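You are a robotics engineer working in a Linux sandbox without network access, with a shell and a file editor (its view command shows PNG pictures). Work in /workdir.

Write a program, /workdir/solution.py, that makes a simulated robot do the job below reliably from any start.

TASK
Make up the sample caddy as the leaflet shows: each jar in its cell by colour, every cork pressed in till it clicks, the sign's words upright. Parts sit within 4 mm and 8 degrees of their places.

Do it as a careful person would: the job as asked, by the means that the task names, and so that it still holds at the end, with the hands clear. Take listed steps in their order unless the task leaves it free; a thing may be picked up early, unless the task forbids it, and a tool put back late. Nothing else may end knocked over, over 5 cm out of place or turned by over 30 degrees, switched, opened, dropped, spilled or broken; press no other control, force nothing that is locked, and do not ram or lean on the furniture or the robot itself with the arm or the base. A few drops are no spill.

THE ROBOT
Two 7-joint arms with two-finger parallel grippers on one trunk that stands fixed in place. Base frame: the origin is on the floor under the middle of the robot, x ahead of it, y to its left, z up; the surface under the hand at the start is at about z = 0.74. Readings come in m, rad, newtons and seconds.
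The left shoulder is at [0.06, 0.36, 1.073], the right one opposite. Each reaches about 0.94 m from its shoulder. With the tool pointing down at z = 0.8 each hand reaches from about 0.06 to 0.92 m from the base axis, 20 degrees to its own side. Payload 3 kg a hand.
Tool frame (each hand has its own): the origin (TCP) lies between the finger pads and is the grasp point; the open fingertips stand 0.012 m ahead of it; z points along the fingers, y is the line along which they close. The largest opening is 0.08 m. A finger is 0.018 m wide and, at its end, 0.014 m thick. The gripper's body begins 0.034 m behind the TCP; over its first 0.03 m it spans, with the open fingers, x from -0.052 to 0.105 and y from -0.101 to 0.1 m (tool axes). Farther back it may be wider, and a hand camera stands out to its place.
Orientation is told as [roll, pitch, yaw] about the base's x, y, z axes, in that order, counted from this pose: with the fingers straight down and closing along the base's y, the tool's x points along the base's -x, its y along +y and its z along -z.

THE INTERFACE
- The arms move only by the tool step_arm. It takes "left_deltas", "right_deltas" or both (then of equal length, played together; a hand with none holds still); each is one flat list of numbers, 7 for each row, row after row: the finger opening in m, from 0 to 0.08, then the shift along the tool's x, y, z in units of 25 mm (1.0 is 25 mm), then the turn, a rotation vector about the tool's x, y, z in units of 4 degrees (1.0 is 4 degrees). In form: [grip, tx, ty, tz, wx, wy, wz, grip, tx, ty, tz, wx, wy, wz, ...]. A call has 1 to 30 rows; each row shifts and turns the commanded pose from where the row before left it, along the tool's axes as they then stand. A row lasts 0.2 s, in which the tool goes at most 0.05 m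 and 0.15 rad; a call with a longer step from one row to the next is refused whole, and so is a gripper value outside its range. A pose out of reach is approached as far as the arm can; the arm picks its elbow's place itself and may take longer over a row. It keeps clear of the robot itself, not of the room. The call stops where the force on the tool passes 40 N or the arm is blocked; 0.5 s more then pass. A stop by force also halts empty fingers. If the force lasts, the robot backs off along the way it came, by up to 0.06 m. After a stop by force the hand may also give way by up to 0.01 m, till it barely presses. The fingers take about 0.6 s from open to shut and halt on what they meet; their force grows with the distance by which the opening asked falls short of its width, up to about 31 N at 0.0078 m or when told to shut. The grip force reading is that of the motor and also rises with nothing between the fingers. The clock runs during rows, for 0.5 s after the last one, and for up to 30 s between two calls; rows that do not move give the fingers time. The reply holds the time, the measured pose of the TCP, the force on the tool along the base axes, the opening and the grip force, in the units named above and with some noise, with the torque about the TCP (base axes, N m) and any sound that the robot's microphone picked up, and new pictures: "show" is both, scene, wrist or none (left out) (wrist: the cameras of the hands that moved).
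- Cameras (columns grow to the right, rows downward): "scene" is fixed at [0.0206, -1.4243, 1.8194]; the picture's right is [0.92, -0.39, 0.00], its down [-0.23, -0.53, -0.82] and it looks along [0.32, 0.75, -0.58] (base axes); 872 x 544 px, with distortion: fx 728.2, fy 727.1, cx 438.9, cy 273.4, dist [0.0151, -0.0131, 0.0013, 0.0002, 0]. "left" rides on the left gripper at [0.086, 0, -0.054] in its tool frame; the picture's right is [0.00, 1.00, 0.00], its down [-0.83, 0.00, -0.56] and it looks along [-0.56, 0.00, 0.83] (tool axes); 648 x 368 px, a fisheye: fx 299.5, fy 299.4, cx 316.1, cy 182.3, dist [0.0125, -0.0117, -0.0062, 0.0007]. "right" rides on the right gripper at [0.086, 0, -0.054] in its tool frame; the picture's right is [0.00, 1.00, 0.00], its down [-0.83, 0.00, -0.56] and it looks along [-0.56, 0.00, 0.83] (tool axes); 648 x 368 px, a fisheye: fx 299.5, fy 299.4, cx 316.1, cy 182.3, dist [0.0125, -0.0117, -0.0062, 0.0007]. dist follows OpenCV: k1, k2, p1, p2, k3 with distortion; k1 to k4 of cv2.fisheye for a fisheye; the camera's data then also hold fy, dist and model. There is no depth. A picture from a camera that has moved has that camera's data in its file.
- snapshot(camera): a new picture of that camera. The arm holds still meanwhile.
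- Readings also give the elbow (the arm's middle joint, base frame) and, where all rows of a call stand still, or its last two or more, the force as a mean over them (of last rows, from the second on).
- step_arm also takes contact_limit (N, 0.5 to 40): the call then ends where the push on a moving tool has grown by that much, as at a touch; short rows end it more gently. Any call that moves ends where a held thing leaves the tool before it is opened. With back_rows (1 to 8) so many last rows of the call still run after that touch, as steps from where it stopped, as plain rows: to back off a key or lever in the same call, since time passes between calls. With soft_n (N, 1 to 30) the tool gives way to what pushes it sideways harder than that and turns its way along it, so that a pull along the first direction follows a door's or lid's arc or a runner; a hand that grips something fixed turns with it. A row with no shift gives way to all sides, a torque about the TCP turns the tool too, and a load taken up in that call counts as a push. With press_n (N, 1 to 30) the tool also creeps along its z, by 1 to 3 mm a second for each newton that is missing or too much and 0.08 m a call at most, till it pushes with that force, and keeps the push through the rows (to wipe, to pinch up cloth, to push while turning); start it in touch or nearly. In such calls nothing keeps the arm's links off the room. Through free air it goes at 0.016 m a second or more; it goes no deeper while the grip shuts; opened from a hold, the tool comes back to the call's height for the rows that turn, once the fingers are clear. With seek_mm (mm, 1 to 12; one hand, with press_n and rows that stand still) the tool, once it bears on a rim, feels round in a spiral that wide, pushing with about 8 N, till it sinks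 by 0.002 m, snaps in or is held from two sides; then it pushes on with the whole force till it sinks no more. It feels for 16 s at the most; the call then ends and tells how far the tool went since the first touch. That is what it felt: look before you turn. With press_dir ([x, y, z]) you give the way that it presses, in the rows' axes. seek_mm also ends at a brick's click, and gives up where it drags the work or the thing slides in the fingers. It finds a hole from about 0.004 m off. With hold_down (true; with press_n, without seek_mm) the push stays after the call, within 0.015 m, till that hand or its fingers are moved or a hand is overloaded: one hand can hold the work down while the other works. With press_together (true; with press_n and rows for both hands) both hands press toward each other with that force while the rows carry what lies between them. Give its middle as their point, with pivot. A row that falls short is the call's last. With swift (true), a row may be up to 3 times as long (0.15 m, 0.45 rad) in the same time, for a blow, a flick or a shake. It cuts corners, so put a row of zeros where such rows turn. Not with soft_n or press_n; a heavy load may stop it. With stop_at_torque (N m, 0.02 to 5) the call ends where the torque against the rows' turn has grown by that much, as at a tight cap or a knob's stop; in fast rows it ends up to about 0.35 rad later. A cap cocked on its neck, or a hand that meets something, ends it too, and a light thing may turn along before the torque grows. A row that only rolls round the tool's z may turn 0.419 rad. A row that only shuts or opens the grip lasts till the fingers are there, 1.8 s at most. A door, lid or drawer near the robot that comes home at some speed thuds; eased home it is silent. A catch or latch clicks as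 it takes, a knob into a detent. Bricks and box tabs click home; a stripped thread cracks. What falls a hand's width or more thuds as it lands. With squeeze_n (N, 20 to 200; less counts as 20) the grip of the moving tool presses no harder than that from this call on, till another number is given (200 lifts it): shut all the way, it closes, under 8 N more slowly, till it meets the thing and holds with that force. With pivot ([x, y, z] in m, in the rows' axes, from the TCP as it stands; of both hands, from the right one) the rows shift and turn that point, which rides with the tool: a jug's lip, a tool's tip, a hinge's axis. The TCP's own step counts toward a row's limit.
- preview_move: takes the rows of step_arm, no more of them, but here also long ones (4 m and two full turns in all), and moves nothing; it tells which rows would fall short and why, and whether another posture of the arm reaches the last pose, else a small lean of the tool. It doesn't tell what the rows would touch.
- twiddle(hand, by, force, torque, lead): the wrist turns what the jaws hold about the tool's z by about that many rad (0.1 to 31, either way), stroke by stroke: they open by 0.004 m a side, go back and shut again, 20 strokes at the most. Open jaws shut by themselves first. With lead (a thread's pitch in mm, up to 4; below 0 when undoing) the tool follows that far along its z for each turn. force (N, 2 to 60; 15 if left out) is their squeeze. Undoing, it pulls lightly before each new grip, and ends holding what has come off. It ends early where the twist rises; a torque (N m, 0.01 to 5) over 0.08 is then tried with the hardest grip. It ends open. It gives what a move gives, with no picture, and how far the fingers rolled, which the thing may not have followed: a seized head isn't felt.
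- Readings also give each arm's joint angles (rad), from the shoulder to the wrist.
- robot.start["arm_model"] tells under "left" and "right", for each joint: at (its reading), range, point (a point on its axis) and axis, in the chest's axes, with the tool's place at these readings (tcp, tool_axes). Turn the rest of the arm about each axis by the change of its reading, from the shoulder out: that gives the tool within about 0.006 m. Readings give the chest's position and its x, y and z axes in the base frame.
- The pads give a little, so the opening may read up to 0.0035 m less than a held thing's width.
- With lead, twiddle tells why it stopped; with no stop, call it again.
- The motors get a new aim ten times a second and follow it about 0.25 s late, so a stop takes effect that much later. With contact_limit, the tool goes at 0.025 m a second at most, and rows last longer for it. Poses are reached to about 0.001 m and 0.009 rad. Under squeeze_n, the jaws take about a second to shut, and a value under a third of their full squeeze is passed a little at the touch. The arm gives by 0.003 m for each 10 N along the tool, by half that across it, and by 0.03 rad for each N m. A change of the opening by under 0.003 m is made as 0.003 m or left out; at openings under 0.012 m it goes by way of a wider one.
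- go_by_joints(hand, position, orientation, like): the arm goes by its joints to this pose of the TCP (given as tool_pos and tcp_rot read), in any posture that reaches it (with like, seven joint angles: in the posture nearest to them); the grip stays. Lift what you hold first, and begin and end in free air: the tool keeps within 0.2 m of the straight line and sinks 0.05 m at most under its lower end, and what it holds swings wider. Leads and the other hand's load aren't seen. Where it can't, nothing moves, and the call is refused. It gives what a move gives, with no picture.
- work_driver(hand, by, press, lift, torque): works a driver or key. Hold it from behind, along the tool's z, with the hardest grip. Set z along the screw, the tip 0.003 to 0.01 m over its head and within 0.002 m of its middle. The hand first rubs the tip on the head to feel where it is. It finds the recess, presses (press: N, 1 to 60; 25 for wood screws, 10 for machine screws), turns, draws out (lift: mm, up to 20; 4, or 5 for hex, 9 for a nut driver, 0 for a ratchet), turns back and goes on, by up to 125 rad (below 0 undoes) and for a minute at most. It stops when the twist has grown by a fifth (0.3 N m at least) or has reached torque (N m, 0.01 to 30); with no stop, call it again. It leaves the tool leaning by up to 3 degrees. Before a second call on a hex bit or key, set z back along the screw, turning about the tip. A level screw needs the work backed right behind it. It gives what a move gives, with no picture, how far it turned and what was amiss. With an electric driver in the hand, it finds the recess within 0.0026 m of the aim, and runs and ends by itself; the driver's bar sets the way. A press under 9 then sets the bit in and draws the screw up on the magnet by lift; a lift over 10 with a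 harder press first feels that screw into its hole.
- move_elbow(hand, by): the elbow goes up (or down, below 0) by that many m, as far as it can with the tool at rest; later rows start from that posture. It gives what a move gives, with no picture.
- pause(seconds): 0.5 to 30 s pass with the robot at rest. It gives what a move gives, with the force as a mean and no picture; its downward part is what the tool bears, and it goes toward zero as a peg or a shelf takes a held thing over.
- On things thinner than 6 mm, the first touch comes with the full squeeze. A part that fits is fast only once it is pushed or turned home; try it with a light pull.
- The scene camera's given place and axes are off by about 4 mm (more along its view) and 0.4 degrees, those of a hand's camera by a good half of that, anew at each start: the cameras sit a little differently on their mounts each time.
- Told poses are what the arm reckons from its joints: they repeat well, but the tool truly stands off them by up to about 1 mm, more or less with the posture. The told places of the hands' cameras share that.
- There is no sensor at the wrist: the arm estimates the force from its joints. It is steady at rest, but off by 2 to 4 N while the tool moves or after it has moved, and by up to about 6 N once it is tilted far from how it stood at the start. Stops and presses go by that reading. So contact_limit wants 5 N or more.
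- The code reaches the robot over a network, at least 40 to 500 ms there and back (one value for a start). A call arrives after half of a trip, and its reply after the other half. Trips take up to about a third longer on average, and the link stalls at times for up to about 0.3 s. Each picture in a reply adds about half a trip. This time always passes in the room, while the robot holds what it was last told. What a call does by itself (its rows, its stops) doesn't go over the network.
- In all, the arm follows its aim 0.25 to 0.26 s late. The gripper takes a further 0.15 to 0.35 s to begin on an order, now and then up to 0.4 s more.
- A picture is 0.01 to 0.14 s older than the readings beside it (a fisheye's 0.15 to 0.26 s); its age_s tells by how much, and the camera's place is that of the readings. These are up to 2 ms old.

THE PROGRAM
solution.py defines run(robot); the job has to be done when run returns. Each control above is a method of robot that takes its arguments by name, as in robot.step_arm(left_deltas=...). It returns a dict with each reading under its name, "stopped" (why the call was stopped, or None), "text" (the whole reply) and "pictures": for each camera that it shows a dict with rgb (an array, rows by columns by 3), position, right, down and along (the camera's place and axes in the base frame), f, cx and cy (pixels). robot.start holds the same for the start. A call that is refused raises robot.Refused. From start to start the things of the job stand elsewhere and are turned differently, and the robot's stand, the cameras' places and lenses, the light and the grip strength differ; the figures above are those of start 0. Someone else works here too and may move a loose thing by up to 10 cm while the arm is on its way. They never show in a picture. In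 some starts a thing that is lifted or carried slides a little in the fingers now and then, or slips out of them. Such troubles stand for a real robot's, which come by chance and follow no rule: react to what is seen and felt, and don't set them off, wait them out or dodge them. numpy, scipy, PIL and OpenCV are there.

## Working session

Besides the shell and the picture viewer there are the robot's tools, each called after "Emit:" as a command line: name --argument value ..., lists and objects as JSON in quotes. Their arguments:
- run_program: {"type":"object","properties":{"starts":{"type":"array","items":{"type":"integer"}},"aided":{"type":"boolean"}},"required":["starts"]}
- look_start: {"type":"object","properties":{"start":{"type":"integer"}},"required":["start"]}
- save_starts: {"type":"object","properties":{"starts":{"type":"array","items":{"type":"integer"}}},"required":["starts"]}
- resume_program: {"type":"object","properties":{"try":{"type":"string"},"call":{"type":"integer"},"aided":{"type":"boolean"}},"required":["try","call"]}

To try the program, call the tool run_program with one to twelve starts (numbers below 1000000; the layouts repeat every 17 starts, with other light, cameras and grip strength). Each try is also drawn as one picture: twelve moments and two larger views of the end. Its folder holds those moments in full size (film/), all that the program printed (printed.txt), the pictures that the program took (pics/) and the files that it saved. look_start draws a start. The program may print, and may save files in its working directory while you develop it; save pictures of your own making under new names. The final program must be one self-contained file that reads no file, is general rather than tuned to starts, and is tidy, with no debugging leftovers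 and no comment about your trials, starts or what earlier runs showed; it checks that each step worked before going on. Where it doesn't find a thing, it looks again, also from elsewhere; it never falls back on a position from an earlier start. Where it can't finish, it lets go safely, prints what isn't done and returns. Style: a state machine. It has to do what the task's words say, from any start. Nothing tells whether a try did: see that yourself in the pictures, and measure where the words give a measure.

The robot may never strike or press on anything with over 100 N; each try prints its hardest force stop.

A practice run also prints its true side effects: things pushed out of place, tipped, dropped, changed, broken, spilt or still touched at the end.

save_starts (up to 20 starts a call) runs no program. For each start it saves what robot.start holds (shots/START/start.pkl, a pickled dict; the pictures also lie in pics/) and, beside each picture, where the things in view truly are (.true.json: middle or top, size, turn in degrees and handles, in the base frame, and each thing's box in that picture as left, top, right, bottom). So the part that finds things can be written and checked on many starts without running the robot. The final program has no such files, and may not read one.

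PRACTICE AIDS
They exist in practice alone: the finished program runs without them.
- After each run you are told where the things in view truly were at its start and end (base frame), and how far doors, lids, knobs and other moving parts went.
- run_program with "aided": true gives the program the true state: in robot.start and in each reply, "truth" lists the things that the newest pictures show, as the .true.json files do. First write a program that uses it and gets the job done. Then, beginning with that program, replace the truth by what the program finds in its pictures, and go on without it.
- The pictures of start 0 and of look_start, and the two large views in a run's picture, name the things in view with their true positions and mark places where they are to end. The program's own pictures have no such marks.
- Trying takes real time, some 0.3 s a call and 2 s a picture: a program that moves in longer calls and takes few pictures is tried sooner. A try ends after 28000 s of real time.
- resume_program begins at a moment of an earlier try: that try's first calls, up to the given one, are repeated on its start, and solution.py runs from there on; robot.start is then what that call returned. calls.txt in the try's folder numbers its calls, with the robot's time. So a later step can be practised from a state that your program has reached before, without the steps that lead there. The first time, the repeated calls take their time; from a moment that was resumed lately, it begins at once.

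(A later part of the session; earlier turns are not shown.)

```bash
cd /workdir; cat src/k_job.py
```

```text
# ------------------------------------------------------------------ the job

class State(enum.Enum):
    """Each state is run by the method of Job that bears its name."""
    SURVEY = enum.auto()
    BRING_CADDY = enum.auto()
    CALIBRATE = enum.auto()
    FETCH_RACK = enum.auto()
    LIFT_SIGN = enum.auto()
    CHOOSE = enum.auto()
    UNRACK = enum.auto()
    FIND = enum.auto()
    PICK_CORK = enum.auto()
    MAKE_WAY = enum.auto()
    TAKE = enum.auto()
    STAND_UP = enum.auto()
    INSERT = enum.auto()
    PRESS = enum.auto()
    CHECK = enum.auto()
    FIND_FALLEN = enum.auto()
    RETRIEVE = enum.auto()
    LAY_OUT = enum.auto()
    TIP_UP = enum.auto()
    DRAG = enum.auto()
    RETURN_RACK = enum.auto()
    RECOVER = enum.auto()
    GIVE_UP = enum.auto()
    FINISH = enum.auto()
    END = enum.auto()


class Job(Retriever):
    WORK_SPOT = (0.40, 0.02)
    RACK_WITHIN = 0.845
    PATIENCE = 10
    TIME_LIMIT = 3000

    def __init__(self, robot):
        super().__init__(robot)
        self.part, self.arm = None, self.right
        self.rack_trail, self.surveys = [], 0
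        self.resume, self.troubles, self.given_up = None, collections.Counter(), set()

    def run(self):
        state = State.SURVEY
        while state is not State.END:
            try:
                state = getattr(self, state.name.lower())()
            except Trouble as trouble:
                state = self.after(trouble, state)

    def after(self, trouble, state):
        """The state that follows a trouble."""
        if state in (State.SURVEY, State.BRING_CADDY, State.CALIBRATE):
            self.resume = State.SURVEY
        elif state in (State.FETCH_RACK, State.LIFT_SIGN, State.RETURN_RACK):
            self.resume = state
        elif state is not State.RECOVER:
            self.resume = State.CHOOSE
        self.troubles[self.resume, self.part] += 1
        if self.troubles[self.resume, self.part] <= self.PATIENCE:
            return State.RECOVER
        print(f"Giving up: {trouble}.")
        return State.GIVE_UP if self.resume is State.CHOOSE and state is not State.GIVE_UP else State.FINISH

    def holder(self, thing):
        return next((arm for arm in self.rig.arms if arm.load is thing), None)

    def idle_arm(self, point):
        """Of the hands that are empty, the one whose shoulder is nearest to a point."""
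        return min(self.rig.arms, key=lambda arm: (arm.load is not None, np.linalg.norm(arm.shoulder - point)))

    def look_for(self, spot):
        """Two looks at a spot, by an empty hand."""
        arm = self.idle_arm(spot)
        self.make_room(arm)
        arm.opening = 0.08
        return self.look_about(arm, spot)

    def usual_arms(self, thing):
        """Jars stand on the left and all else on the right."""
        return (self.left, self.right) if thing.shape is JAR else (self.right, self.left)

    # ---- making ready

    def survey(self):
        scene = self.scene
        scene.overview = views = self.look_over(self.surveys)
        self.surveys += 1
        scene.area = find_table(views)
        if scene.area is None:
            raise Trouble("the table is not seen")
        (rack_score, rack), (board_score, board) = find_boards(views, scene.area)
        caddy_score, caddy = find_caddy(views, scene.area)
        if rack_score < 0.45 or caddy_score < 0.55:
            raise Trouble("the caddy or the rack is not seen")
        scene.set_rack(rack)
        scene.set_caddy(caddy)
        self.rack_trail = [origin(rack)]
        scene.room = [(room_shape(scene.area), np.eye(4))]
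        scene.see_leaflet(views)
        scene.boards = [board] if board_score > 0.4 else []
        for jar in scene.jars.values():
            scene.see_jar(jar, views)
        return State.BRING_CADDY

    def work_place(self):
        """A free place for the caddy near the middle, not close under a shoulder and well away from jars that lie."""
        scene = self.scene
        for room in ((0.08, 0.125), (0.072, 0.108)):
            spots = free_spots(scene.overview, (0.30, 0.56, -0.36, 0.36), room, self.WORK_SPOT)
            if len(spots):
                cost = np.linalg.norm(spots[:, :2] - self.WORK_SPOT, axis=1)
                for arm in self.rig.arms:
                    cost += 3 * np.maximum(0, 0.39 - np.linalg.norm((spots - arm.shoulder)[:, :2], axis=1))
                for jar in scene.jars.values():
                    if jar.sure and angle(jar.pose[:3, 2], Z) > 40:
                        cost += 2 * np.maximum(0, 0.14 - CADDY.distance(apply(turn(Z, 90), jar.centre - spots)))
                return frame(spots[cost.argmin()]) @ turn(Z, -90)
        raise Trouble("there is no room for the caddy")

    def bring_caddy(self):
        """Sets the caddy down where both hands reach it, with the sign's slot at the back."""
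        scene, caddy = self.scene, self.scene.caddy
        if (abs(wrapped(heading(caddy.pose[:3, 0]) + 90)) < 10 and origin(caddy.pose)[0] < 0.47
                and abs(origin(caddy.pose)[1]) < 0.15):
            return State.CALIBRATE
        goal = self.work_place()
        options = []
        for arm, wall, flip, tilt in itertools.product(self.rig.arms, (-0.060, 0.0525), (0, 180), (0, 15, -15)):
            grip = face_grip((0.008, wall, CADDY_TOP - 0.008), flip, tilt)
            if arm.reaches(goal @ grip) and self.can_grasp(arm, caddy.pose @ grip, 0.05, caddy):
                options.append((-abs(tilt) - 100 * max(0.68, arm.stretch(caddy.pose @ grip))
                                - 0.01 * abs(arm.wrist_turn(goal @ grip)), (arm, grip)))
        if not options:
            raise Trouble("the caddy offers no grip")
        arm, grip = best(options)[1]
        self.make_room(arm)
        arm.opening = 0.05
        scene.see_caddy(self.fly(arm, backed(caddy.pose @ grip, 0.09), look=True))
        self.close_on(arm, caddy, caddy.pose @ grip, (0.006, 0.028))
        start, end = arm.aim, goal @ inverse(arm.hold)
        across = moved(start, origin(goal) - origin(caddy.pose))
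        for height in (0.042, 0.08):
            route = [moved(pose, height * Z) for pose in (start, across, end)]
            if min(gap((CADDY, pose @ arm.hold), scene.bodies(caddy)) for pose in arm.way(route, 0.02)) > 0.008:
                break
        arm.creep(route[0], 30)
        arm.go(*route[1:], moved(end, 0.012 * Z), step=0.025)
        arm.creep(moved(end, -0.001 * Z), 14)
        arm.release(0.05)
        arm.go(backed(arm.aim))
        scene.set_caddy(goal)
        return State.CALIBRATE

    def calibrate(self):
        """Each camera learns how it sits on its hand, from three looks at the caddy."""
        scene, caddy = self.scene, self.scene.caddy
        for arm in sorted(self.rig.arms, key=lambda each: np.linalg.norm(origin(each.aim) - caddy.centre)):
            self.make_room(arm)
            arm.opening = 0.08
            views = []
            for yaw in (150, 75, -10):
                views += self.fly(arm, looking_at(apply(caddy.pose, (0, 0, CADDY_TOP)), -yaw * arm.outward, 0.17), True)
            rough = settle(CADDY, caddy.pose, views, 0.012, (-3, 0, 3))[1]
            mount, pose = fit_mount(CADDY, rough, views)
            if min(match(CADDY, pose, [view])[0] for view in views) < 0.72:
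                raise Trouble("the looks at the caddy disagree")
            arm.mount = mount
            scene.set_caddy(pose)
        return State.FETCH_RACK

    def fetch_rack(self):
        """Draws the rack near if the sign stands out of reach."""
        spot = origin(self.scene.rack.pose)
        if spot[0] > self.RACK_WITHIN:
            self.slide_rack([np.r_[self.RACK_WITHIN - 0.01, spot[1:]]])
        return State.LIFT_SIGN

    def lift_sign(self):
        """The sign stands in the way of a hand that takes the dividers, so it is picked up early."""
        sign = self.scene.sign
        if sign.in_rack is not None:
            self.make_room(self.right)
            self.take_from_rack(sign, usual_grip(SIGN, self.right.outward), PLATE_WIDTHS)
            self.draw_out(self.right, 0.035)
        return State.CHOOSE

    # ---- a part's way into the caddy

    def choose(self):
        """The next part in the leaflet's order has its turn; a sign that has fallen is first picked up, if it can be."""
        scene = self.scene
        waiting = [part for part in scene.parts if part.stage is not Stage.DONE and part not in self.given_up]
        if not waiting:
            self.part = None
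            return State.RETURN_RACK
        fallen = scene.sign in waiting and not any(arm.load for arm in self.rig.arms)
        self.part = part = scene.sign if fallen and self.troubles[State.CHOOSE, scene.sign] < 3 else waiting[0]
        if self.rig.reply["time_s"] > self.TIME_LIMIT:
            return State.GIVE_UP
        if self.holder(part):
            self.arm = self.holder(part)
            return State.INSERT
        if part.stage is not Stage.LOOSE:
            return State.PRESS
        if part.in_rack is not None:
            return State.UNRACK
        if part.shape not in (JAR, CORK):
            return State.RETRIEVE if part.sure else State.FIND_FALLEN
        if part.sure:
            return State.TAKE
        return State.PICK_CORK if part.shape is CORK and part.pose is None and scene.loose_corks else State.FIND

    def unrack(self):
        part, self.arm = self.part, self.right
        part.insertions = 0
        self.free(self.arm)
        spoon = part.shape is SPOON
        self.take_from_rack(part, usual_grip(part.shape, self.arm.outward), (0.002, 0.013) if spoon else PLATE_WIDTHS)
        self.draw_out(self.arm, 0.035 if spoon else 0.02)
        return State.INSERT

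    def find(self):
        """Looks for a jar or a cork: first about the place where it was, then over the table, each time from elsewhere."""
        scene, part = self.scene, self.part
        if part.pose is not None:
            spot, part.pose = np.r_[part.centre[:2], TABLE + 0.02], None
            views = self.look_for(spot)
        else:
            arm = self.usual_arms(part)[part.searches % 3 == 2]
            self.free(arm)
            part.searches += 1
            views = self.look_over_side(arm, part.searches - 1)
        if part.shape is JAR:
            scene.see_jar(part, views)
        else:
            scene.see_corks(views)
        if not part.sure and not (part.shape is CORK and scene.loose_corks):
            raise Trouble(f"the {part.name} is not found")
        return State.CHOOSE

    def pick_cork(self):
        """Any cork fits any jar, so the likeliest one that is plain to grip comes next."""
        corks = self.scene.loose_corks
        cork = next((cork for arm, cork in itertools.product(self.usual_arms(self.part), corks)
                     if self.round_grip(arm, cork)), corks[0])
        corks.remove(cork)
        self.part.seen_at(cork.pose)
        return State.TAKE

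    def make_way(self):
        """Gets at a jar or a cork that is far off or hemmed in, if need be by sliding the rack aside."""
        scene, part = self.scene, self.part
        self.arm = arm = min(self.rig.arms, key=lambda each: np.linalg.norm(each.shoulder - part.centre))
        self.free(arm)
        views = self.look_about(arm, part.centre, 0.2)
        scene.see_leaflet(views)
        scene.see_round(part, views)
        part.hard_grips += 1
        in_the_way = not self.round_grip(arm, part) and (
            scene.on_rack(part) or part.hard_grips > 1 or not self.cramped_grip(arm, part))
        if in_the_way and (trail := self.way_for_rack(arm, part)):
            start = origin(scene.rack.pose)
            riders = [thing for thing in (part, *scene.loose_corks) if scene.on_rack(thing)]
            self.rack_trail += [start, trail[0]]
            self.slide_rack(trail)
            for thing in riders:
                thing.pose = moved(thing.pose, origin(scene.rack.pose) - start)
            self.free(arm)
        self.take_round(arm, part)
        return State.STAND_UP

    def take(self):
        part = self.part
        part.insertions = 0
        arm = next((each for each in self.usual_arms(part) if self.round_grip(each, part)), None)
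        if arm is None:
            return State.MAKE_WAY
        self.arm = arm
        self.free(arm)
        self.take_round(arm, part)
        return State.STAND_UP if angle(part.pose[:3, 2], Z) > 12 else State.INSERT

    def stand_up(self):
        """A jar or a cork that is held aslant is set down, to be taken anew from above."""
        self.set_down(self.arm)
        self.part.set_downs += 1
        if self.part.set_downs > 3:
            raise Trouble(f"the {self.part.name} does not stand up")
        return State.CHOOSE

    def insert(self):
        scene, arm, part = self.scene, self.arm, self.part
        self.make_room(arm)
        if part.shape is CORK:
            part.seat = inverse(scene.caddy.pose) @ scene.jars[part.colour].pose @ ON_JAR
        seat = self.seat_of(arm, part)
        if seat is None or (part.shape in (JAR, CORK) and part.insertions > 1):
            return State.STAND_UP
        if part.shape in DIVIDERS and part.insertions:
            self.square_up(arm, part)
        home = self.hover(arm, part, seat)
        part.insertions, part.presses, self.rig.clicked = part.insertions + 1, 0, False
        if part is scene.sign:
            self.start_in_slot(arm, part, home)
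        else:
            self.line_up(arm, moved(home, part.entry * Z))
        self.sink(arm, part, home)
        arm.release(arm.width + 0.01)
        part.stage = Stage.PUT_IN
        arm.go(backed(arm.aim, 0.05) if part is scene.spoon else moved(arm.aim, 0.05 * Z))
        return State.PRESS

    def press(self):
        """Dividers and corks are pressed home; the other parts sink by their weight."""
        part = self.part
        if part.stage is Stage.PUT_IN and part.shape in (*DIVIDERS, CORK):
            part.presses += 1
            height = self.tamp(self.arm, part, 30 if part.shape is CORK else 10 * part.presses)
            part.pose = moved(self.scene.caddy.pose @ part.seat, height * Z)
            if height < -0.004:
                part.stage = Stage.LOOSE
                raise part.missed("is not in its place")
            if height > 0.0025 or (part.shape is CORK and not self.rig.clicked and part.presses < 3):
                part.stage = Stage.PUT_IN if part.presses < 3 else Stage.LOOSE
                raise Trouble(f"the {part.name} is not home")
        part.stage = Stage.PRESSED
        return State.CHECK

    def check(self):
        """Looks whether the part sits in its place."""
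        scene, arm, part = self.scene, self.arm, self.part
        arm.opening = 0.08
        part.pose = scene.caddy.pose @ part.seat
        for yaws in ((-40, -20, 0), (20, 40, 0), (-90, -110, -70)):
            views = self.look_at(arm, part.centre, [yaw * arm.outward for yaw in yaws], 0.17)
            scene.see_caddy(views)
            score, pose = settle(part.shape, part.pose, views, 0.004, others=scene.near(part))
            if score > 0.45:
                part.pose, part.stage = pose, Stage.DONE
                return State.CHOOSE
        part.stage = Stage.LOOSE
        raise part.missed("is not in its place")

    # ---- a plate or the spoon that has fallen

    def find_fallen(self):
        """Looks about the place where the part was lost, then all round that; corks nearby have to be known too."""
        scene, part = self.scene, self.part
        spot = np.r_[part.centre[:2], TABLE + 0.02] + 0.13 * (part.searches > 0) * turn(Z, 137 * part.searches)[:3, 0]
        part.searches += 1
        views = self.look_for(spot)
        scene.see_fallen(part, views, spot, 0.1)
        part.searches = 0
        if any(cork.stage is Stage.LOOSE for cork in scene.corks):
            scene.see_corks(views)
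        return State.RETRIEVE

    def retrieve(self):
        """Measures the part from close by, and takes it if it lies well for that."""
        scene, part = self.scene, self.part
        self.arm = arm = self.idle_arm(part.centre) if part is scene.sign else self.right
        self.free(arm)
        arm.opening = 0.08
        views = self.look_about(arm, part.centre, 0.2)
        if np.linalg.norm(part.centre - scene.caddy.centre) < 0.2:
            scene.see_caddy(views)
        scene.see_fallen(part, views, part.centre, 0.033)
        if self.take_fallen(arm, part):
            part.shifts, part.insertions = 0, int(part.shape in DIVIDERS)
            self.draw_out(arm, 0.035)
            return State.CHOOSE
        part.shifts += 1
        if part.shifts > self.PATIENCE:
            raise Trouble(f"the {part.name} offers no grip")
        return State.TIP_UP if part is scene.sign else State.LAY_OUT

    def lay_out(self):
        """Lays a divider on the caddy with its top edge jutting out, or the spoon where a hand has room."""
        arm, part = self.arm, self.part
        if part.shape is SPOON:
            beds = (frame(spot) @ turn(Z, yaw) for spot in self.spare_spots(arm, part, 0.055) for yaw in range(-90, 270, 30))
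            beds = (each for each in beds if self.can_touch(arm, part, each @ SPOON_SLANT, 0.03))
        else:
            beds = self.ledges(arm, part)
        return State.RETRIEVE if self.carry(arm, part, beds) else State.DRAG

    def tip_up(self):
        """Stands the sign up against the caddy, if it lies with its foot at a wall."""
        sign = self.part
        for wall in self.walls():
            foot = inverse(wall) @ sign.pose
            along, out, up = origin(foot)
            if abs(along) < 0.025 and -0.01 < out < 0.025 and up < 0.01 and angle(foot[:3, 2], Y) < 12:
                wall = wall @ shift(along, 0, 0)
                if found := self.lifting_arc(wall):
                    break
        else:
            return State.DRAG
        arm, arc = found
        self.make_room(arm)
        arm.opening = 0.06
        self.touch(arm, moved(arc[0], wall[:3, 1] * (out - 0.012)))
        lift = (origin(arm.aim) - origin(arc[0])) * Z
        for stretch in (arc[1:2], arc[2:6], arc[6:]):
            arm.go(*[moved(pose, lift) for pose in stretch], step=0.004)
        arm.go(moved(arm.aim, 0.015 * wall[:3, 1]), moved(arm.aim, 0.015 * wall[:3, 1] + 0.05 * Z), step=0.01)
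        sign.pose = wall @ shift(0, 0.002, 0) @ turn(X, 5)
        return State.RETRIEVE

    def drag(self):
        """Drags the sign to a wall of the caddy; where that cannot be done, any part is dragged toward more room."""
        arm, part = self.arm, self.part
        here, routes = bed(part), []
        for wall in self.walls() * (part.shape is SIGN):
            if self.lifting_arc(wall):
                before, goal = (wall @ shift(0, SIGN.height / 2 + out, 0) @ turn(Z, 180) for out in (0.04, 0.004))
                corner = origin(here) * (1, 0, 1) + origin(before) * Y
                routes += [[*detour, before, goal] for detour in ([], [placed(before, corner)], [placed(here, corner)])]
        routes.sort(key=lambda route: np.linalg.norm(origin(route[-1]) - origin(here)))
        nudges = [moved(here, far * turn(Z, toward)[:3, 0]) for far in (0.05, 0.1) for toward in range(0, 360, 45)]
        nudges.sort(key=lambda there: (part.shape is SIGN or not self.pinches(arm, part, there),
                                       np.linalg.norm(origin(there)[:2] - (0.5, 0.25 * arm.outward))))
        if not self.slide(arm, part, routes + [[there] for there in nudges if origin(there)[0] > 0.33]):
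            raise part.missed("cannot be moved")
        return State.RETRIEVE

    # ---- troubles, and the end

    def recover(self):
        """Gets the hands clear, and looks anew for the caddy or the rack if they have moved."""
        scene = self.scene
        for arm in self.rig.arms:
            if arm.load in (scene.caddy, scene.rack):
                arm.creep(moved(arm.aim, Z * (TABLE - lowest([arm.load.body]) - 0.002)), 14)
                arm.release(0.032)
            if origin(arm.aim)[2] < 0.93:
                arm.creep(moved(arm.aim, 0.05 * Z), 25)
        if self.resume is not State.SURVEY:
            for thing, height, update in ((scene.caddy, TABLE, scene.set_caddy), (scene.rack, BOARD, scene.set_rack)):
                if not thing.sure:
                    score, pose = scan(thing.shape, levelled(thing.pose, height), self.look_for(thing.centre))
                    if score < 0.35:
                        raise Trouble(f"the {thing.name} is not found")
                    update(pose)
        return self.resume

    def give_up(self):
        """Leaves a part out, and a jar's cork with it, and goes on with the rest."""
        self.given_up |= {self.part} | {cork for cork in self.scene.corks if cork.colour == self.part.colour}
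        if self.holder(self.part):
            self.set_down(self.holder(self.part))
        return State.CHOOSE

    def return_rack(self):
        if np.linalg.norm(self.rack_trail[0] - origin(self.scene.rack.pose)) > 0.02:
            self.slide_rack(self.rack_trail[::-1])
        return State.FINISH

    def finish(self):
        missing = [part.name for part in self.scene.parts if part.stage is not Stage.DONE]
        if missing:
            print("Not done:", ", ".join(missing))
        for arm in self.rig.arms:
            with contextlib.suppress(Trouble):
                if arm.load:
                    self.set_down(arm)
                self.park(arm)
        return State.END


def run(robot):
    Job(robot).run()
```

```bash
cd /workdir; cat src/i_worker.py
```

```text
# ------------------------------------------------------------------ skills

class Worker:
    """The moves, looks and grips that the job is made of."""

    def __init__(self, robot):
        self.rig, self.scene = Rig(robot), Scene()
        self.left, self.right = self.rig.arms
        self.rack_grips = 0

    # ---- moving about

    def fixtures(self, *leaving_out):
        """All that a hand could run into, but for the other hand."""
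        return self.scene.room + [(JAR_BOARD, pose) for pose in self.scene.boards] + self.scene.bodies(*leaving_out)

    def obstacles(self, arm):
        return self.fixtures(arm.load) + [self.rig.other(arm).hand]

    def arch(self, arm, target, floors):
        """A route up, across and down, no higher than the things in between ask for."""
        obstacles = self.obstacles(arm)
        for floor in floors:
            tops = [moved(pose, Z * max(0, floor - lowest(arm.bodies(pose)))) for pose in (arm.aim, target)]
            room = [min(gap(body, obstacles) for body in arm.bodies(pose)) for pose in tops[:1] + arm.way(tops, 0.02)]
            if min(room) >= min(0.02, room[0] - 0.002, room[-1] - 0.002):
                break
        return tops + [target]

    def route(self, arm, target):
        """A free route to a pose; the elbow is first swung round if that eases the way."""
        obstacles = self.obstacles(arm)
        route = self.arch(arm, target, (0.80, 0.845, 0.89, 0.925))
        strain = arm.strain(route, obstacles)
        if strain > 0.2:
            high = self.arch(arm, target, (0.89, 0.925))
            eased, swivel = min((arm.strain(high, obstacles, each) + 0.05 * abs(each), each) for each in SWIVELS)
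            if eased < strain - 0.15:
                arm.go(high[0])
                arm.swivel_to(swivel)
                route, strain = high[1:], eased
        if strain > 1:
            raise Trouble(f"the {arm.side} arm has no free way")
        return route

    def fly(self, arm, target, look=False):
        return arm.go(*self.route(arm, target), look=look)

    def park(self, arm):
        spot = tool_pose((0.47, 0.41 * arm.outward - 0.04, 1.02), -60 * arm.outward)
        if np.linalg.norm(origin(arm.aim) - origin(spot)) > 0.03:
            self.fly(arm, spot)

    def make_room(self, arm):
        self.park(self.rig.other(arm))

    # ---- looking

    def viewpoint(self, arm, point, yaws, distance, steeps=(27, 40, 52, 10, -10)):
        """A free pose within reach from which the arm's camera has the point well in view, or None."""
        obstacles, blockers = self.obstacles(arm), [self.rig.other(arm).hand]
        around = point + grid((0.04, 0.04, 0), 0.02)
        for farther, steep, yaw, aside in itertools.product((0, 0.04, 0.08, 0.13, 0.2), steeps, yaws, (0, 25, -25)):
            pose = looking_at(point, yaw, distance + farther, steep)
            eye = frame(origin(pose @ arm.camera_in_tool))
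            pose = eye @ turn(Z, aside) @ inverse(eye) @ pose
            if (arm.reaches(pose) and arm.stretch(pose) < 0.70 and origin(pose)[2] < 1.09
                    and arm.imagined_view(pose, blockers).shows(around).mean() > 0.75
                    and min(gap(body, obstacles) for body in arm.bodies(pose)) > 0.03 and arm.fits(pose, obstacles)):
                return pose
        return None

    def look_at(self, arm, point, yaws=(0, 30, -30), distance=0.2):
        """A look at a point, toward one of the given headings or else toward any."""
        for headings in (yaws, range(0, 360, 30)):
            pose = self.viewpoint(arm, point, headings, distance)
            if pose is not None:
                return self.fly(arm, pose, look=True)
        raise Trouble(f"the {arm.side} hand finds no place to look from")

    def look_about(self, arm, point, distance=0.27):
        """Two looks at a point from different sides."""
        toward = heading(point - arm.shoulder)
        return [view for side in (-1, 1)
                for view in self.look_at(arm, point, [toward + side * off for off in (40, 25, 10, 70)], distance)]

    def look_over(self, manner):
        """Both cameras sweep the table, in one of several manners."""
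        near, far, height, yaw, lean = SWEEPS[manner % len(SWEEPS)]
        views = []
        for x, y in ((near, 0.12), (far, 0.12), (far, 0.40), (near, 0.40)):
            targets = {self.left: tool_pose((x, y, height), yaw, lean, 180 + yaw),
                       self.right: tool_pose((x, y - 0.54, height), yaw, lean, 180 + yaw)}
            views += self.rig.travel({arm: self.route(arm, pose) for arm, pose in targets.items()}, look=True)
        return views

    def look_over_side(self, arm, manner):
        """One camera sweeps its own side and the middle, from lower down."""
        near, far, height, yaw, lean = SWEEPS[manner % len(SWEEPS)]
        arm.opening = 0.08
        return [view for x, y in ((near, 0.02), (far, 0.02), (far + 0.04, 0.36), (near, 0.36))
                for view in self.fly(arm, tool_pose((x, y * arm.outward, height - 0.04), yaw, lean, 180 + yaw), True)]

    def watch(self, arm, part):
        """A look from the idle hand, if it is free to, at a part over the caddy; tied to the caddy's place."""
        watcher, caddy = self.rig.other(arm), self.scene.caddy
        normal = heading(part.pose[:3, 1])
        yaws = [yaw for yaw in (normal + off for off in (-45, 45, 135, -135, -30, 30, -60, 60))
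                if math.sin(math.radians(yaw)) * watcher.outward < 0]
        yaws.sort(key=lambda yaw: math.cos(math.radians(yaw)) < 0)
        pose = None if watcher.load else self.viewpoint(watcher, apply(part.pose, (0, 0, 0.01)), yaws, 0.22, (52, 40))
        if pose is None:
            return []
        view, = self.fly(watcher, pose, look=True)
        others = self.scene.near(caddy)
        seen = settle(CADDY, caddy.pose, [view], 0.005, others=others)[1]
        seen = fit(CADDY, seen, [view], np.array([0.001] * 3 + [0.1] * 3), others=others)
        view.camera = caddy.pose @ inverse(seen) @ view.camera
        return [view]

    # ---- taking

    def can_grasp(self, arm, grasp, opening, thing, least=0.002):
        obstacles = self.fixtures(thing, arm.load)
        return (arm.reaches(grasp, backed(grasp), moved(grasp, 0.04 * Z))
                and all(gap(arm.bodies(backed(grasp, back), opening)[0], obstacles) > least for back in (0, 0.02, 0.05))
                and arm.fits(grasp, obstacles))

    def close_on(self, arm, thing, grasp, widths):
        """Goes from nearby onto the grasp and shuts the fingers."""
        opening = arm.opening
        arm.go(backed(grasp, 0.03))
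        there = arm.creep(grasp)
        if there:
            arm.jaws(0.0)
        if not there or not widths[0] < arm.width < widths[1]:
            arm.jaws(opening)
            arm.go(backed(arm.aim))
            raise thing.missed("did not come between the fingers")
        hold = inverse(arm.pose) @ thing.pose
        arm.take(thing, centred_hold(thing.shape, hold) if isinstance(thing, Part) else hold)

    def take_from_rack(self, thing, grip, widths):
        arm, scene = self.right, self.scene
        arm.opening = 0.032
        scene.see_rack(self.look_at(arm, origin(thing.pose @ grip)))
        scene.see_rack(self.fly(arm, backed(thing.pose @ grip), look=True))
        self.close_on(arm, thing, thing.pose @ grip, widths)

    def draw_out(self, arm, height):
        arm.load.in_rack = None
        if not arm.creep(moved(arm.aim, height * Z), 15):
            raise Trouble(f"the {arm.load.name} does not come free")

    def slide_rack(self, spots):
        """Slides the rack from spot to spot, by its front divider if that is in it, or else by a rail."""
        arm, scene, rack = self.right, self.scene, self.scene.rack
        self.free(arm)
        if scene.dividers[1].in_rack is not None:
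            self.take_from_rack(scene.dividers[1], face_grip((0, 0, 0.033), 180), PLATE_WIDTHS)
        else:
            holds = [face_grip((x, y, 0.0135), 180) for x in (0, 0.05, -0.05) for y in (-0.135, -0.09)]
            holds = [grip for grip in holds if self.can_grasp(arm, rack.pose @ grip, 0.032, rack)] or holds
            self.rack_grips += 1
            self.take_from_rack(rack, holds[(self.rack_grips - 1) % len(holds)], (0.012, 0.022))
            self.rack_grips -= 1
        arm.take(rack, inverse(arm.pose) @ rack.pose)
        slid = all(arm.creep(moved(arm.aim, (spot - origin(rack.pose)) * (1, 1, 0)), 20) for spot in spots)
        scene.set_rack(levelled(rack.pose, BOARD))
        arm.release(0.032)
        scene.see_rack(arm.go(backed(arm.aim), look=True))
        if not slid or np.linalg.norm(origin(rack.pose) - spots[-1]) > 0.015:
            raise Trouble("the rack does not slide")

    def way_for_rack(self, arm, thing):
        """Spots along which the rack can slide, so that a hand gets at a thing that lies on it or by it; or None."""
        scene, start = self.scene, self.scene.rack.pose
        aboard = scene.on_rack(thing)
        others = [(JAR_BOARD, pose) for pose in scene.boards]
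        others += [each.body for each in (scene.caddy, scene.leaflet, *scene.jars.values(), *scene.loose_corks, thing)
                   if each.sure and not scene.on_rack(each)]
        least = [min(0.003, gap(scene.rack.body, [other]) - 0.001) for other in others]
        shifts = [(x, y) for x in (0, -0.04, -0.05, -0.07, -0.10, -0.14) for y in np.arange(-4, 5) * 0.04]
        shifts.sort(key=lambda each: math.hypot(each[0] + 0.08 * aboard, each[1]))
        try:
            scene.set_rack(moved(start, -Z))
            grip, opening = (None, None) if aboard else self.any_grip(arm, thing)
            for x, y in (each for each in shifts if (each[0] if aboard else any(each) and grip is not None)):
                trail = [origin(start) + y * Y, origin(start) + (x, y, 0)]
                swept = [placed(start, spot) for leg in zip([origin(start)] + trail, trail) for spot in np.linspace(*leg, 6)]
                scene.set_rack(swept[-1])
                if (apply(swept[-1], RACK.skin)[:, 1].min() > scene.area[2] - 0.03
                        and all(gap((RACK, pose), [other]) > room for pose in swept for other, room in zip(others, least))
                        and (aboard or self.can_grasp(arm, thing.pose @ grip, opening, thing, 0.005))):
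                    return trail
        finally:
            scene.set_rack(start)
        return None

    def any_grip(self, arm, thing):
        return self.round_grip(arm, thing) or self.cramped_grip(arm, thing) or (None, None)

    def round_grip(self, arm, thing, must_stand=False):
        """The plainest (grip, opening) that takes a jar or a cork, or None; at best one that can stand it up."""
        shape, pose = thing.body
        grips = [grip for grip in round_grips(shape, pose) if arm.stretch(pose @ grip) < 0.705 and arm.reaches(pose @ grip)]
        if angle(pose[:3, 2], Z) < 40:
            usual = -45 * arm.outward
            grips.sort(key=lambda grip: angle(grip[:3, 2], -Z) + 0.04 * abs(wrapped(heading(-(pose @ grip)[:3, 0]) - usual)))
        standing = [grip for grip in grips if can_stand(shape, grip)]
        for group, least in itertools.product([standing] + [grips] * (not must_stand), (0.005, 0.002)):
            for grip in group:
                if self.can_grasp(arm, pose @ grip, width_in(shape, grip) + 0.016, thing, least):
                    return grip, width_in(shape, grip) + 0.016
        return None

    def cramped_grip(self, arm, thing):
        """A (grip, opening) for a thing that is far off or hemmed in: the likeliest grips of each kind are bent to fit."""
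        (shape, pose), obstacles = thing.body, self.fixtures(thing)

        def cost(changes, plain):
            grip = bent_grip(plain, changes)
            room = gap(arm.bodies(pose @ grip, width_in(shape, grip) + 0.009)[0], obstacles)
            return (0.0005 * changes @ changes - min(room, 0.007) + 200 * max(0, arm.stretch(pose @ grip) - 0.708) ** 2
                    + 0.0005 * max(0, abs(arm.wrist_turn(pose @ grip)) - 140))

        kinds = collections.defaultdict(list)
        for plain, tip, skew in itertools.product(round_grips(shape, pose), (0.7, -0.7), (0.7, -0.7)):
            changes = np.array([tip, 0, skew, 0, 1])
            if arm.stretch(pose @ bent_grip(plain, changes)) < 0.725:
                kinds[by_its_ends(plain), arm.wrist_turn(pose @ plain) > 0].append((changes, plain))
        trials = [trial for kind in kinds.values() for trial in sorted(kind, key=lambda trial: cost(*trial))[:3]]
        trials = [(minimize(cost, changes, (plain,), "Powell", bounds=[(-1, 1)] * 5,
                            options=dict(xtol=0.1, ftol=0.02, maxfev=160)).x, plain) for changes, plain in trials]
        for changes, plain in sorted(trials, key=lambda trial: cost(*trial)):
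            grip = bent_grip(plain, changes)
            if self.can_grasp(arm, pose @ grip, width_in(shape, grip) + 0.009, thing):
                return grip, width_in(shape, grip) + 0.009
        return None

    def take_round(self, arm, thing):
        """Measures a jar or a cork from close by, if need be from two sides, and takes it."""
        views = []
        for _ in range(4):
            grip, opening = self.any_grip(arm, thing)
            if grip is None:
                break
            before, arm.opening = thing.pose, 0.08
            views = views[-1:] + self.fly(arm, backed(thing.pose @ grip), look=True)
            if not self.scene.see_round(thing, views) and len(views) < 2:
                toward = heading(-arm.aim[:3, 0])
                views += self.look_at(arm, thing.centre, [toward + off for off in (60, -60, 40, -40, 20, -20, 0)], 0.17)
                self.scene.see_round(thing, views)
                continue
            thing.pose = spun_like(thing.pose, before)
            if (angle(thing.pose[:3, 2], before[:3, 2]) < 12
                    and self.can_grasp(arm, thing.pose @ grip, opening, thing, 0.0)):
                arm.opening = opening
                self.close_on(arm, thing, thing.pose @ grip, (0.017, opening - 0.006))
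                return
        raise thing.missed("offers no grip")

    def pass_sign(self, taker):
        """Hands the sign over; it stays in whichever hand is idle until its turn comes."""
        giver, sign = self.rig.other(taker), self.scene.sign
        self.park(taker)
        self.fly(giver, shift(0.46, 0, 0.90) @ turn(Z, -90) @ inverse(giver.hold))
        taker.opening = 0.03
        views = self.look_at(taker, sign.centre, [-yaw * taker.outward for yaw in (45, 30, 60)])
        poses = [giver.pose @ turn(Y, swing) @ giver.hold for swing in range(-20, 21, 2)]
        pose = search(SIGN, poses, views, grid((0.002, 0.012, 0.012), 0.002))[1]
        pose = fit(SIGN, pose, views, np.array([0.002, 0.003, 0.003, 2, 0.3, 0.3]))
        if match(SIGN, pose, views)[0] < 0.35:
            raise Trouble("the sign is not seen in the hand")
        giver.take(sign, inverse(giver.pose) @ pose)
        grasp = pose @ usual_grip(SIGN, taker.outward)
        taker.go(backed(grasp, 0.1))
        self.close_on(taker, sign, grasp, PLATE_WIDTHS)
        giver.release(0.03)
        giver.go(backed(giver.aim))

    def free(self, arm):
        """Makes an arm ready for work."""
        if arm.load is self.scene.sign:
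            self.pass_sign(self.rig.other(arm))
        self.make_room(arm)

    # ---- putting

    def spare_spots(self, arm, thing, room):
        """A few spots of bare table for a thing, on the arm's side."""
        spots = free_spots(self.scene.overview, (0.32, 0.66, -0.55, 0.55), (room, room), (0.45, 0.27 * arm.outward))
        for shape, pose in self.scene.bodies(thing):
            spots = spots[shape.distance(apply(inverse(pose), spots)) > room + 0.025]
        return spots[::25][:5]

    def set_down(self, arm):
        """Sets the load down on a free spot: upright or nearly so if the hand can get it there, or else lying."""
        thing = arm.load
        obstacles = self.obstacles(arm)
        for tilt, spot in itertools.product(STANDING_TILTS + (90, 105, 120), self.spare_spots(arm, thing, 0.035)):
            tool = setting_pose(thing.shape, arm.hold, tilt)
            for pose in sorted((frame(spot) @ turn(Z, yaw) @ tool for yaw in range(0, 360, 30)), key=arm.effort):
                if (arm.reaches(pose, backed(pose)) and gap(arm.bodies(pose, arm.width + 0.012)[0], obstacles) > 0.003
                        and arm.fits(pose, obstacles) and (tilt < 45 or self.can_right(arm, pose @ arm.hold))):
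                    self.fly(arm, moved(pose, 0.015 * Z))
                    arm.creep(moved(pose, -0.001 * Z), 6)
                    arm.release(arm.width + 0.012)
                    arm.go(backed(arm.aim, 0.07))
                    thing.seen_at(frame(spot) if tilt < 45 else thing.pose)
                    return
        raise Trouble(f"there is no place to set the {thing.name} down")

    def can_right(self, arm, pose):
        """Whether the load, if it is round and laid down like this, can then be taken so as to stand it up."""
        shape = arm.load.shape
        return (shape not in (JAR, CORK) or angle(pose[:3, 2], Z) > 100
                or self.round_grip(arm, Thing(arm.load.name, shape, pose), must_stand=True) is not None)

    def seat_of(self, arm, part):
        """The part's seat in the caddy, or None; a round part is turned so that the hand has the most room."""
        if part.shape is SPOON and abs(arm.hold[1, 0]) > 0.7:
            seats = [part.seat @ turn(Z, spin) for spin in (0, 180, 20, -20, 160, -160, 45, -45, 135, -135, 90, -90)]
            return next((seat for seat in seats if self.can_grasp(
                arm, self.scene.caddy.pose @ seat @ inverse(arm.hold), 0.02, part, 0.0)), None)
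        if part.shape not in (JAR, CORK):
            return part.seat
        if angle(arm.hold[:3, 2], -Z) > 25:
            return None
        obstacles = self.fixtures(part, self.scene.jars[part.colour])
        options = []
        for spin in range(0, 360, 15):
            seat = part.seat @ turn(Z, spin)
            tool = self.scene.caddy.pose @ seat @ inverse(arm.hold)
            if arm.reaches(tool, moved(tool, 0.06 * Z)):
                room = gap(arm.bodies(tool, arm.width + 0.008)[0], obstacles)
                if room > -0.001:
                    options.append((0.0003 * arm.effort(tool) - min(room, 0.003), spin, seat, tool))
        return next((seat for _, _, seat, tool in sorted(options) if arm.fits(tool, obstacles)), None)

    def square_up(self, arm, part):
        """Presses a divider on the caddy's rim, which rights it if it has swung in the fingers and shows how it is held."""
        x, y = CAVITY_MIDDLE
        spot = (x, CAVITY_Y[1] + 0.008) if part.shape is LONG_DIVIDER else (CAVITY_X[1] + 0.012, y)
        on_rim = self.scene.caddy.pose @ placed(part.seat, (*spot, CADDY_TOP)) @ inverse(arm.hold)
        self.scene.see_caddy(self.fly(arm, moved(on_rim, 0.03 * Z), look=True))
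        arm.creep(moved(on_rim, -0.006 * Z), 8)
        arm.press(12, [arm.aim] * 8)
        arm.take(part, inverse(arm.pose) @ levelled(part.pose, TABLE + CADDY_TOP))

    def hover(self, arm, part, seat):
        """Holds the part over its seat, measures it and the caddy, and gives the tool's pose with the part home."""
        scene = self.scene
        views = self.fly(arm, scene.caddy.pose @ shift(0, 0, part.entry + 0.03) @ seat @ inverse(arm.hold), look=True)
        scene.see_caddy(views)
        if part is scene.sign:
            views += self.watch(arm, part)
        arm.take(part, inverse(arm.pose) @ scene.see_load(arm, views))
        return scene.caddy.pose @ seat @ inverse(arm.hold)

    def line_up(self, arm, pose):
        """Comes down to just over a pose, in steps that each make up for the last one's miss."""
        for above in (0.015, 0.010, 0.006):
            arm.steer(moved(pose, above * Z))

    def start_in_slot(self, arm, part, home):
        """Starts a plate in its slot: one corner first, then along to the slot's end, then level."""
        end = np.sign(origin(inverse(arm.hold))[0]) * part.shape.length / 2
        on_rim = moved(home, part.entry * Z) @ arm.hold

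        def tool(along, aside, depth, tilt):
            corner = shift(end + np.sign(end) * along, aside, -depth)
            return on_rim @ corner @ turn(Y, np.sign(end) * tilt) @ shift(-end, 0, 0) @ inverse(arm.hold)

        self.line_up(arm, tool(-0.004, 0, 0, 5))
        for aside in np.array([0, 6, -6, 12, -12, 3, -3, 9, -9, 18, -18, 15, -15]) / 1e4:
            arm.steer(tool(-0.004, aside, -0.002, 5))
            if arm.creep(moved(arm.aim, -0.008 * Z), 6, 0.0012):
                break
            arm.go(moved(arm.aim, origin(tool(-0.004, aside, -0.005, 5)) - origin(arm.pose)))
        else:
            raise Trouble(f"the {part.name} does not find its slot")
        found = inverse(tool(-0.004, aside, 0.006, 5)) @ arm.aim
        for tilt in (5, 2.5, 0):
            arm.creep(tool(0.0012, aside, 0.006, tilt) @ found, 12, 0.002)

    def sink(self, arm, part, home):
        """Lowers the held part toward its seat, and feels for the way in if it stops short."""
        def height():
            return origin(arm.pose)[2] - origin(home)[2]

        deepest, enough = DEPTHS[part.shape]
        arm.creep(moved(arm.aim, Z * (deepest - height())), 6)
        if part.shape in DIVIDERS and height() > part.entry + 0.003:
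            raise Trouble(f"the {part.name} has slid in the fingers")
        if height() > enough:
            arm.press(9, [arm.aim] * 2, seek_mm=2 if part.shape in DIVIDERS else 3)
        if height() > enough:
            raise Trouble(f"the {part.name} does not go in")

    def tamp(self, arm, part, force):
        """Presses on a part's top with shut fingers; gives the top's height over its due one."""
        def on_top():
            top = apply(self.scene.caddy.pose @ part.seat, (0, 0, part.shape.height))
            return tool_pose(top + FINGERTIPS * Z, heading(-arm.aim[:3, 0]))

        self.scene.see_caddy(self.fly(arm, moved(on_top(), Z * 0.035), look=True))
        over = on_top()
        arm.jaws(0.0)
        arm.creep(moved(over, Z * -0.003), 6)
        arm.press(force, [arm.aim] * 8)
        if part.shape is CORK and not self.rig.clicked:
            arm.creep(moved(arm.aim, Z * -0.006), 10)
        height = origin(arm.pose)[2] - origin(over)[2]
        arm.go(moved(arm.aim, Z * 0.05))
        return height
```

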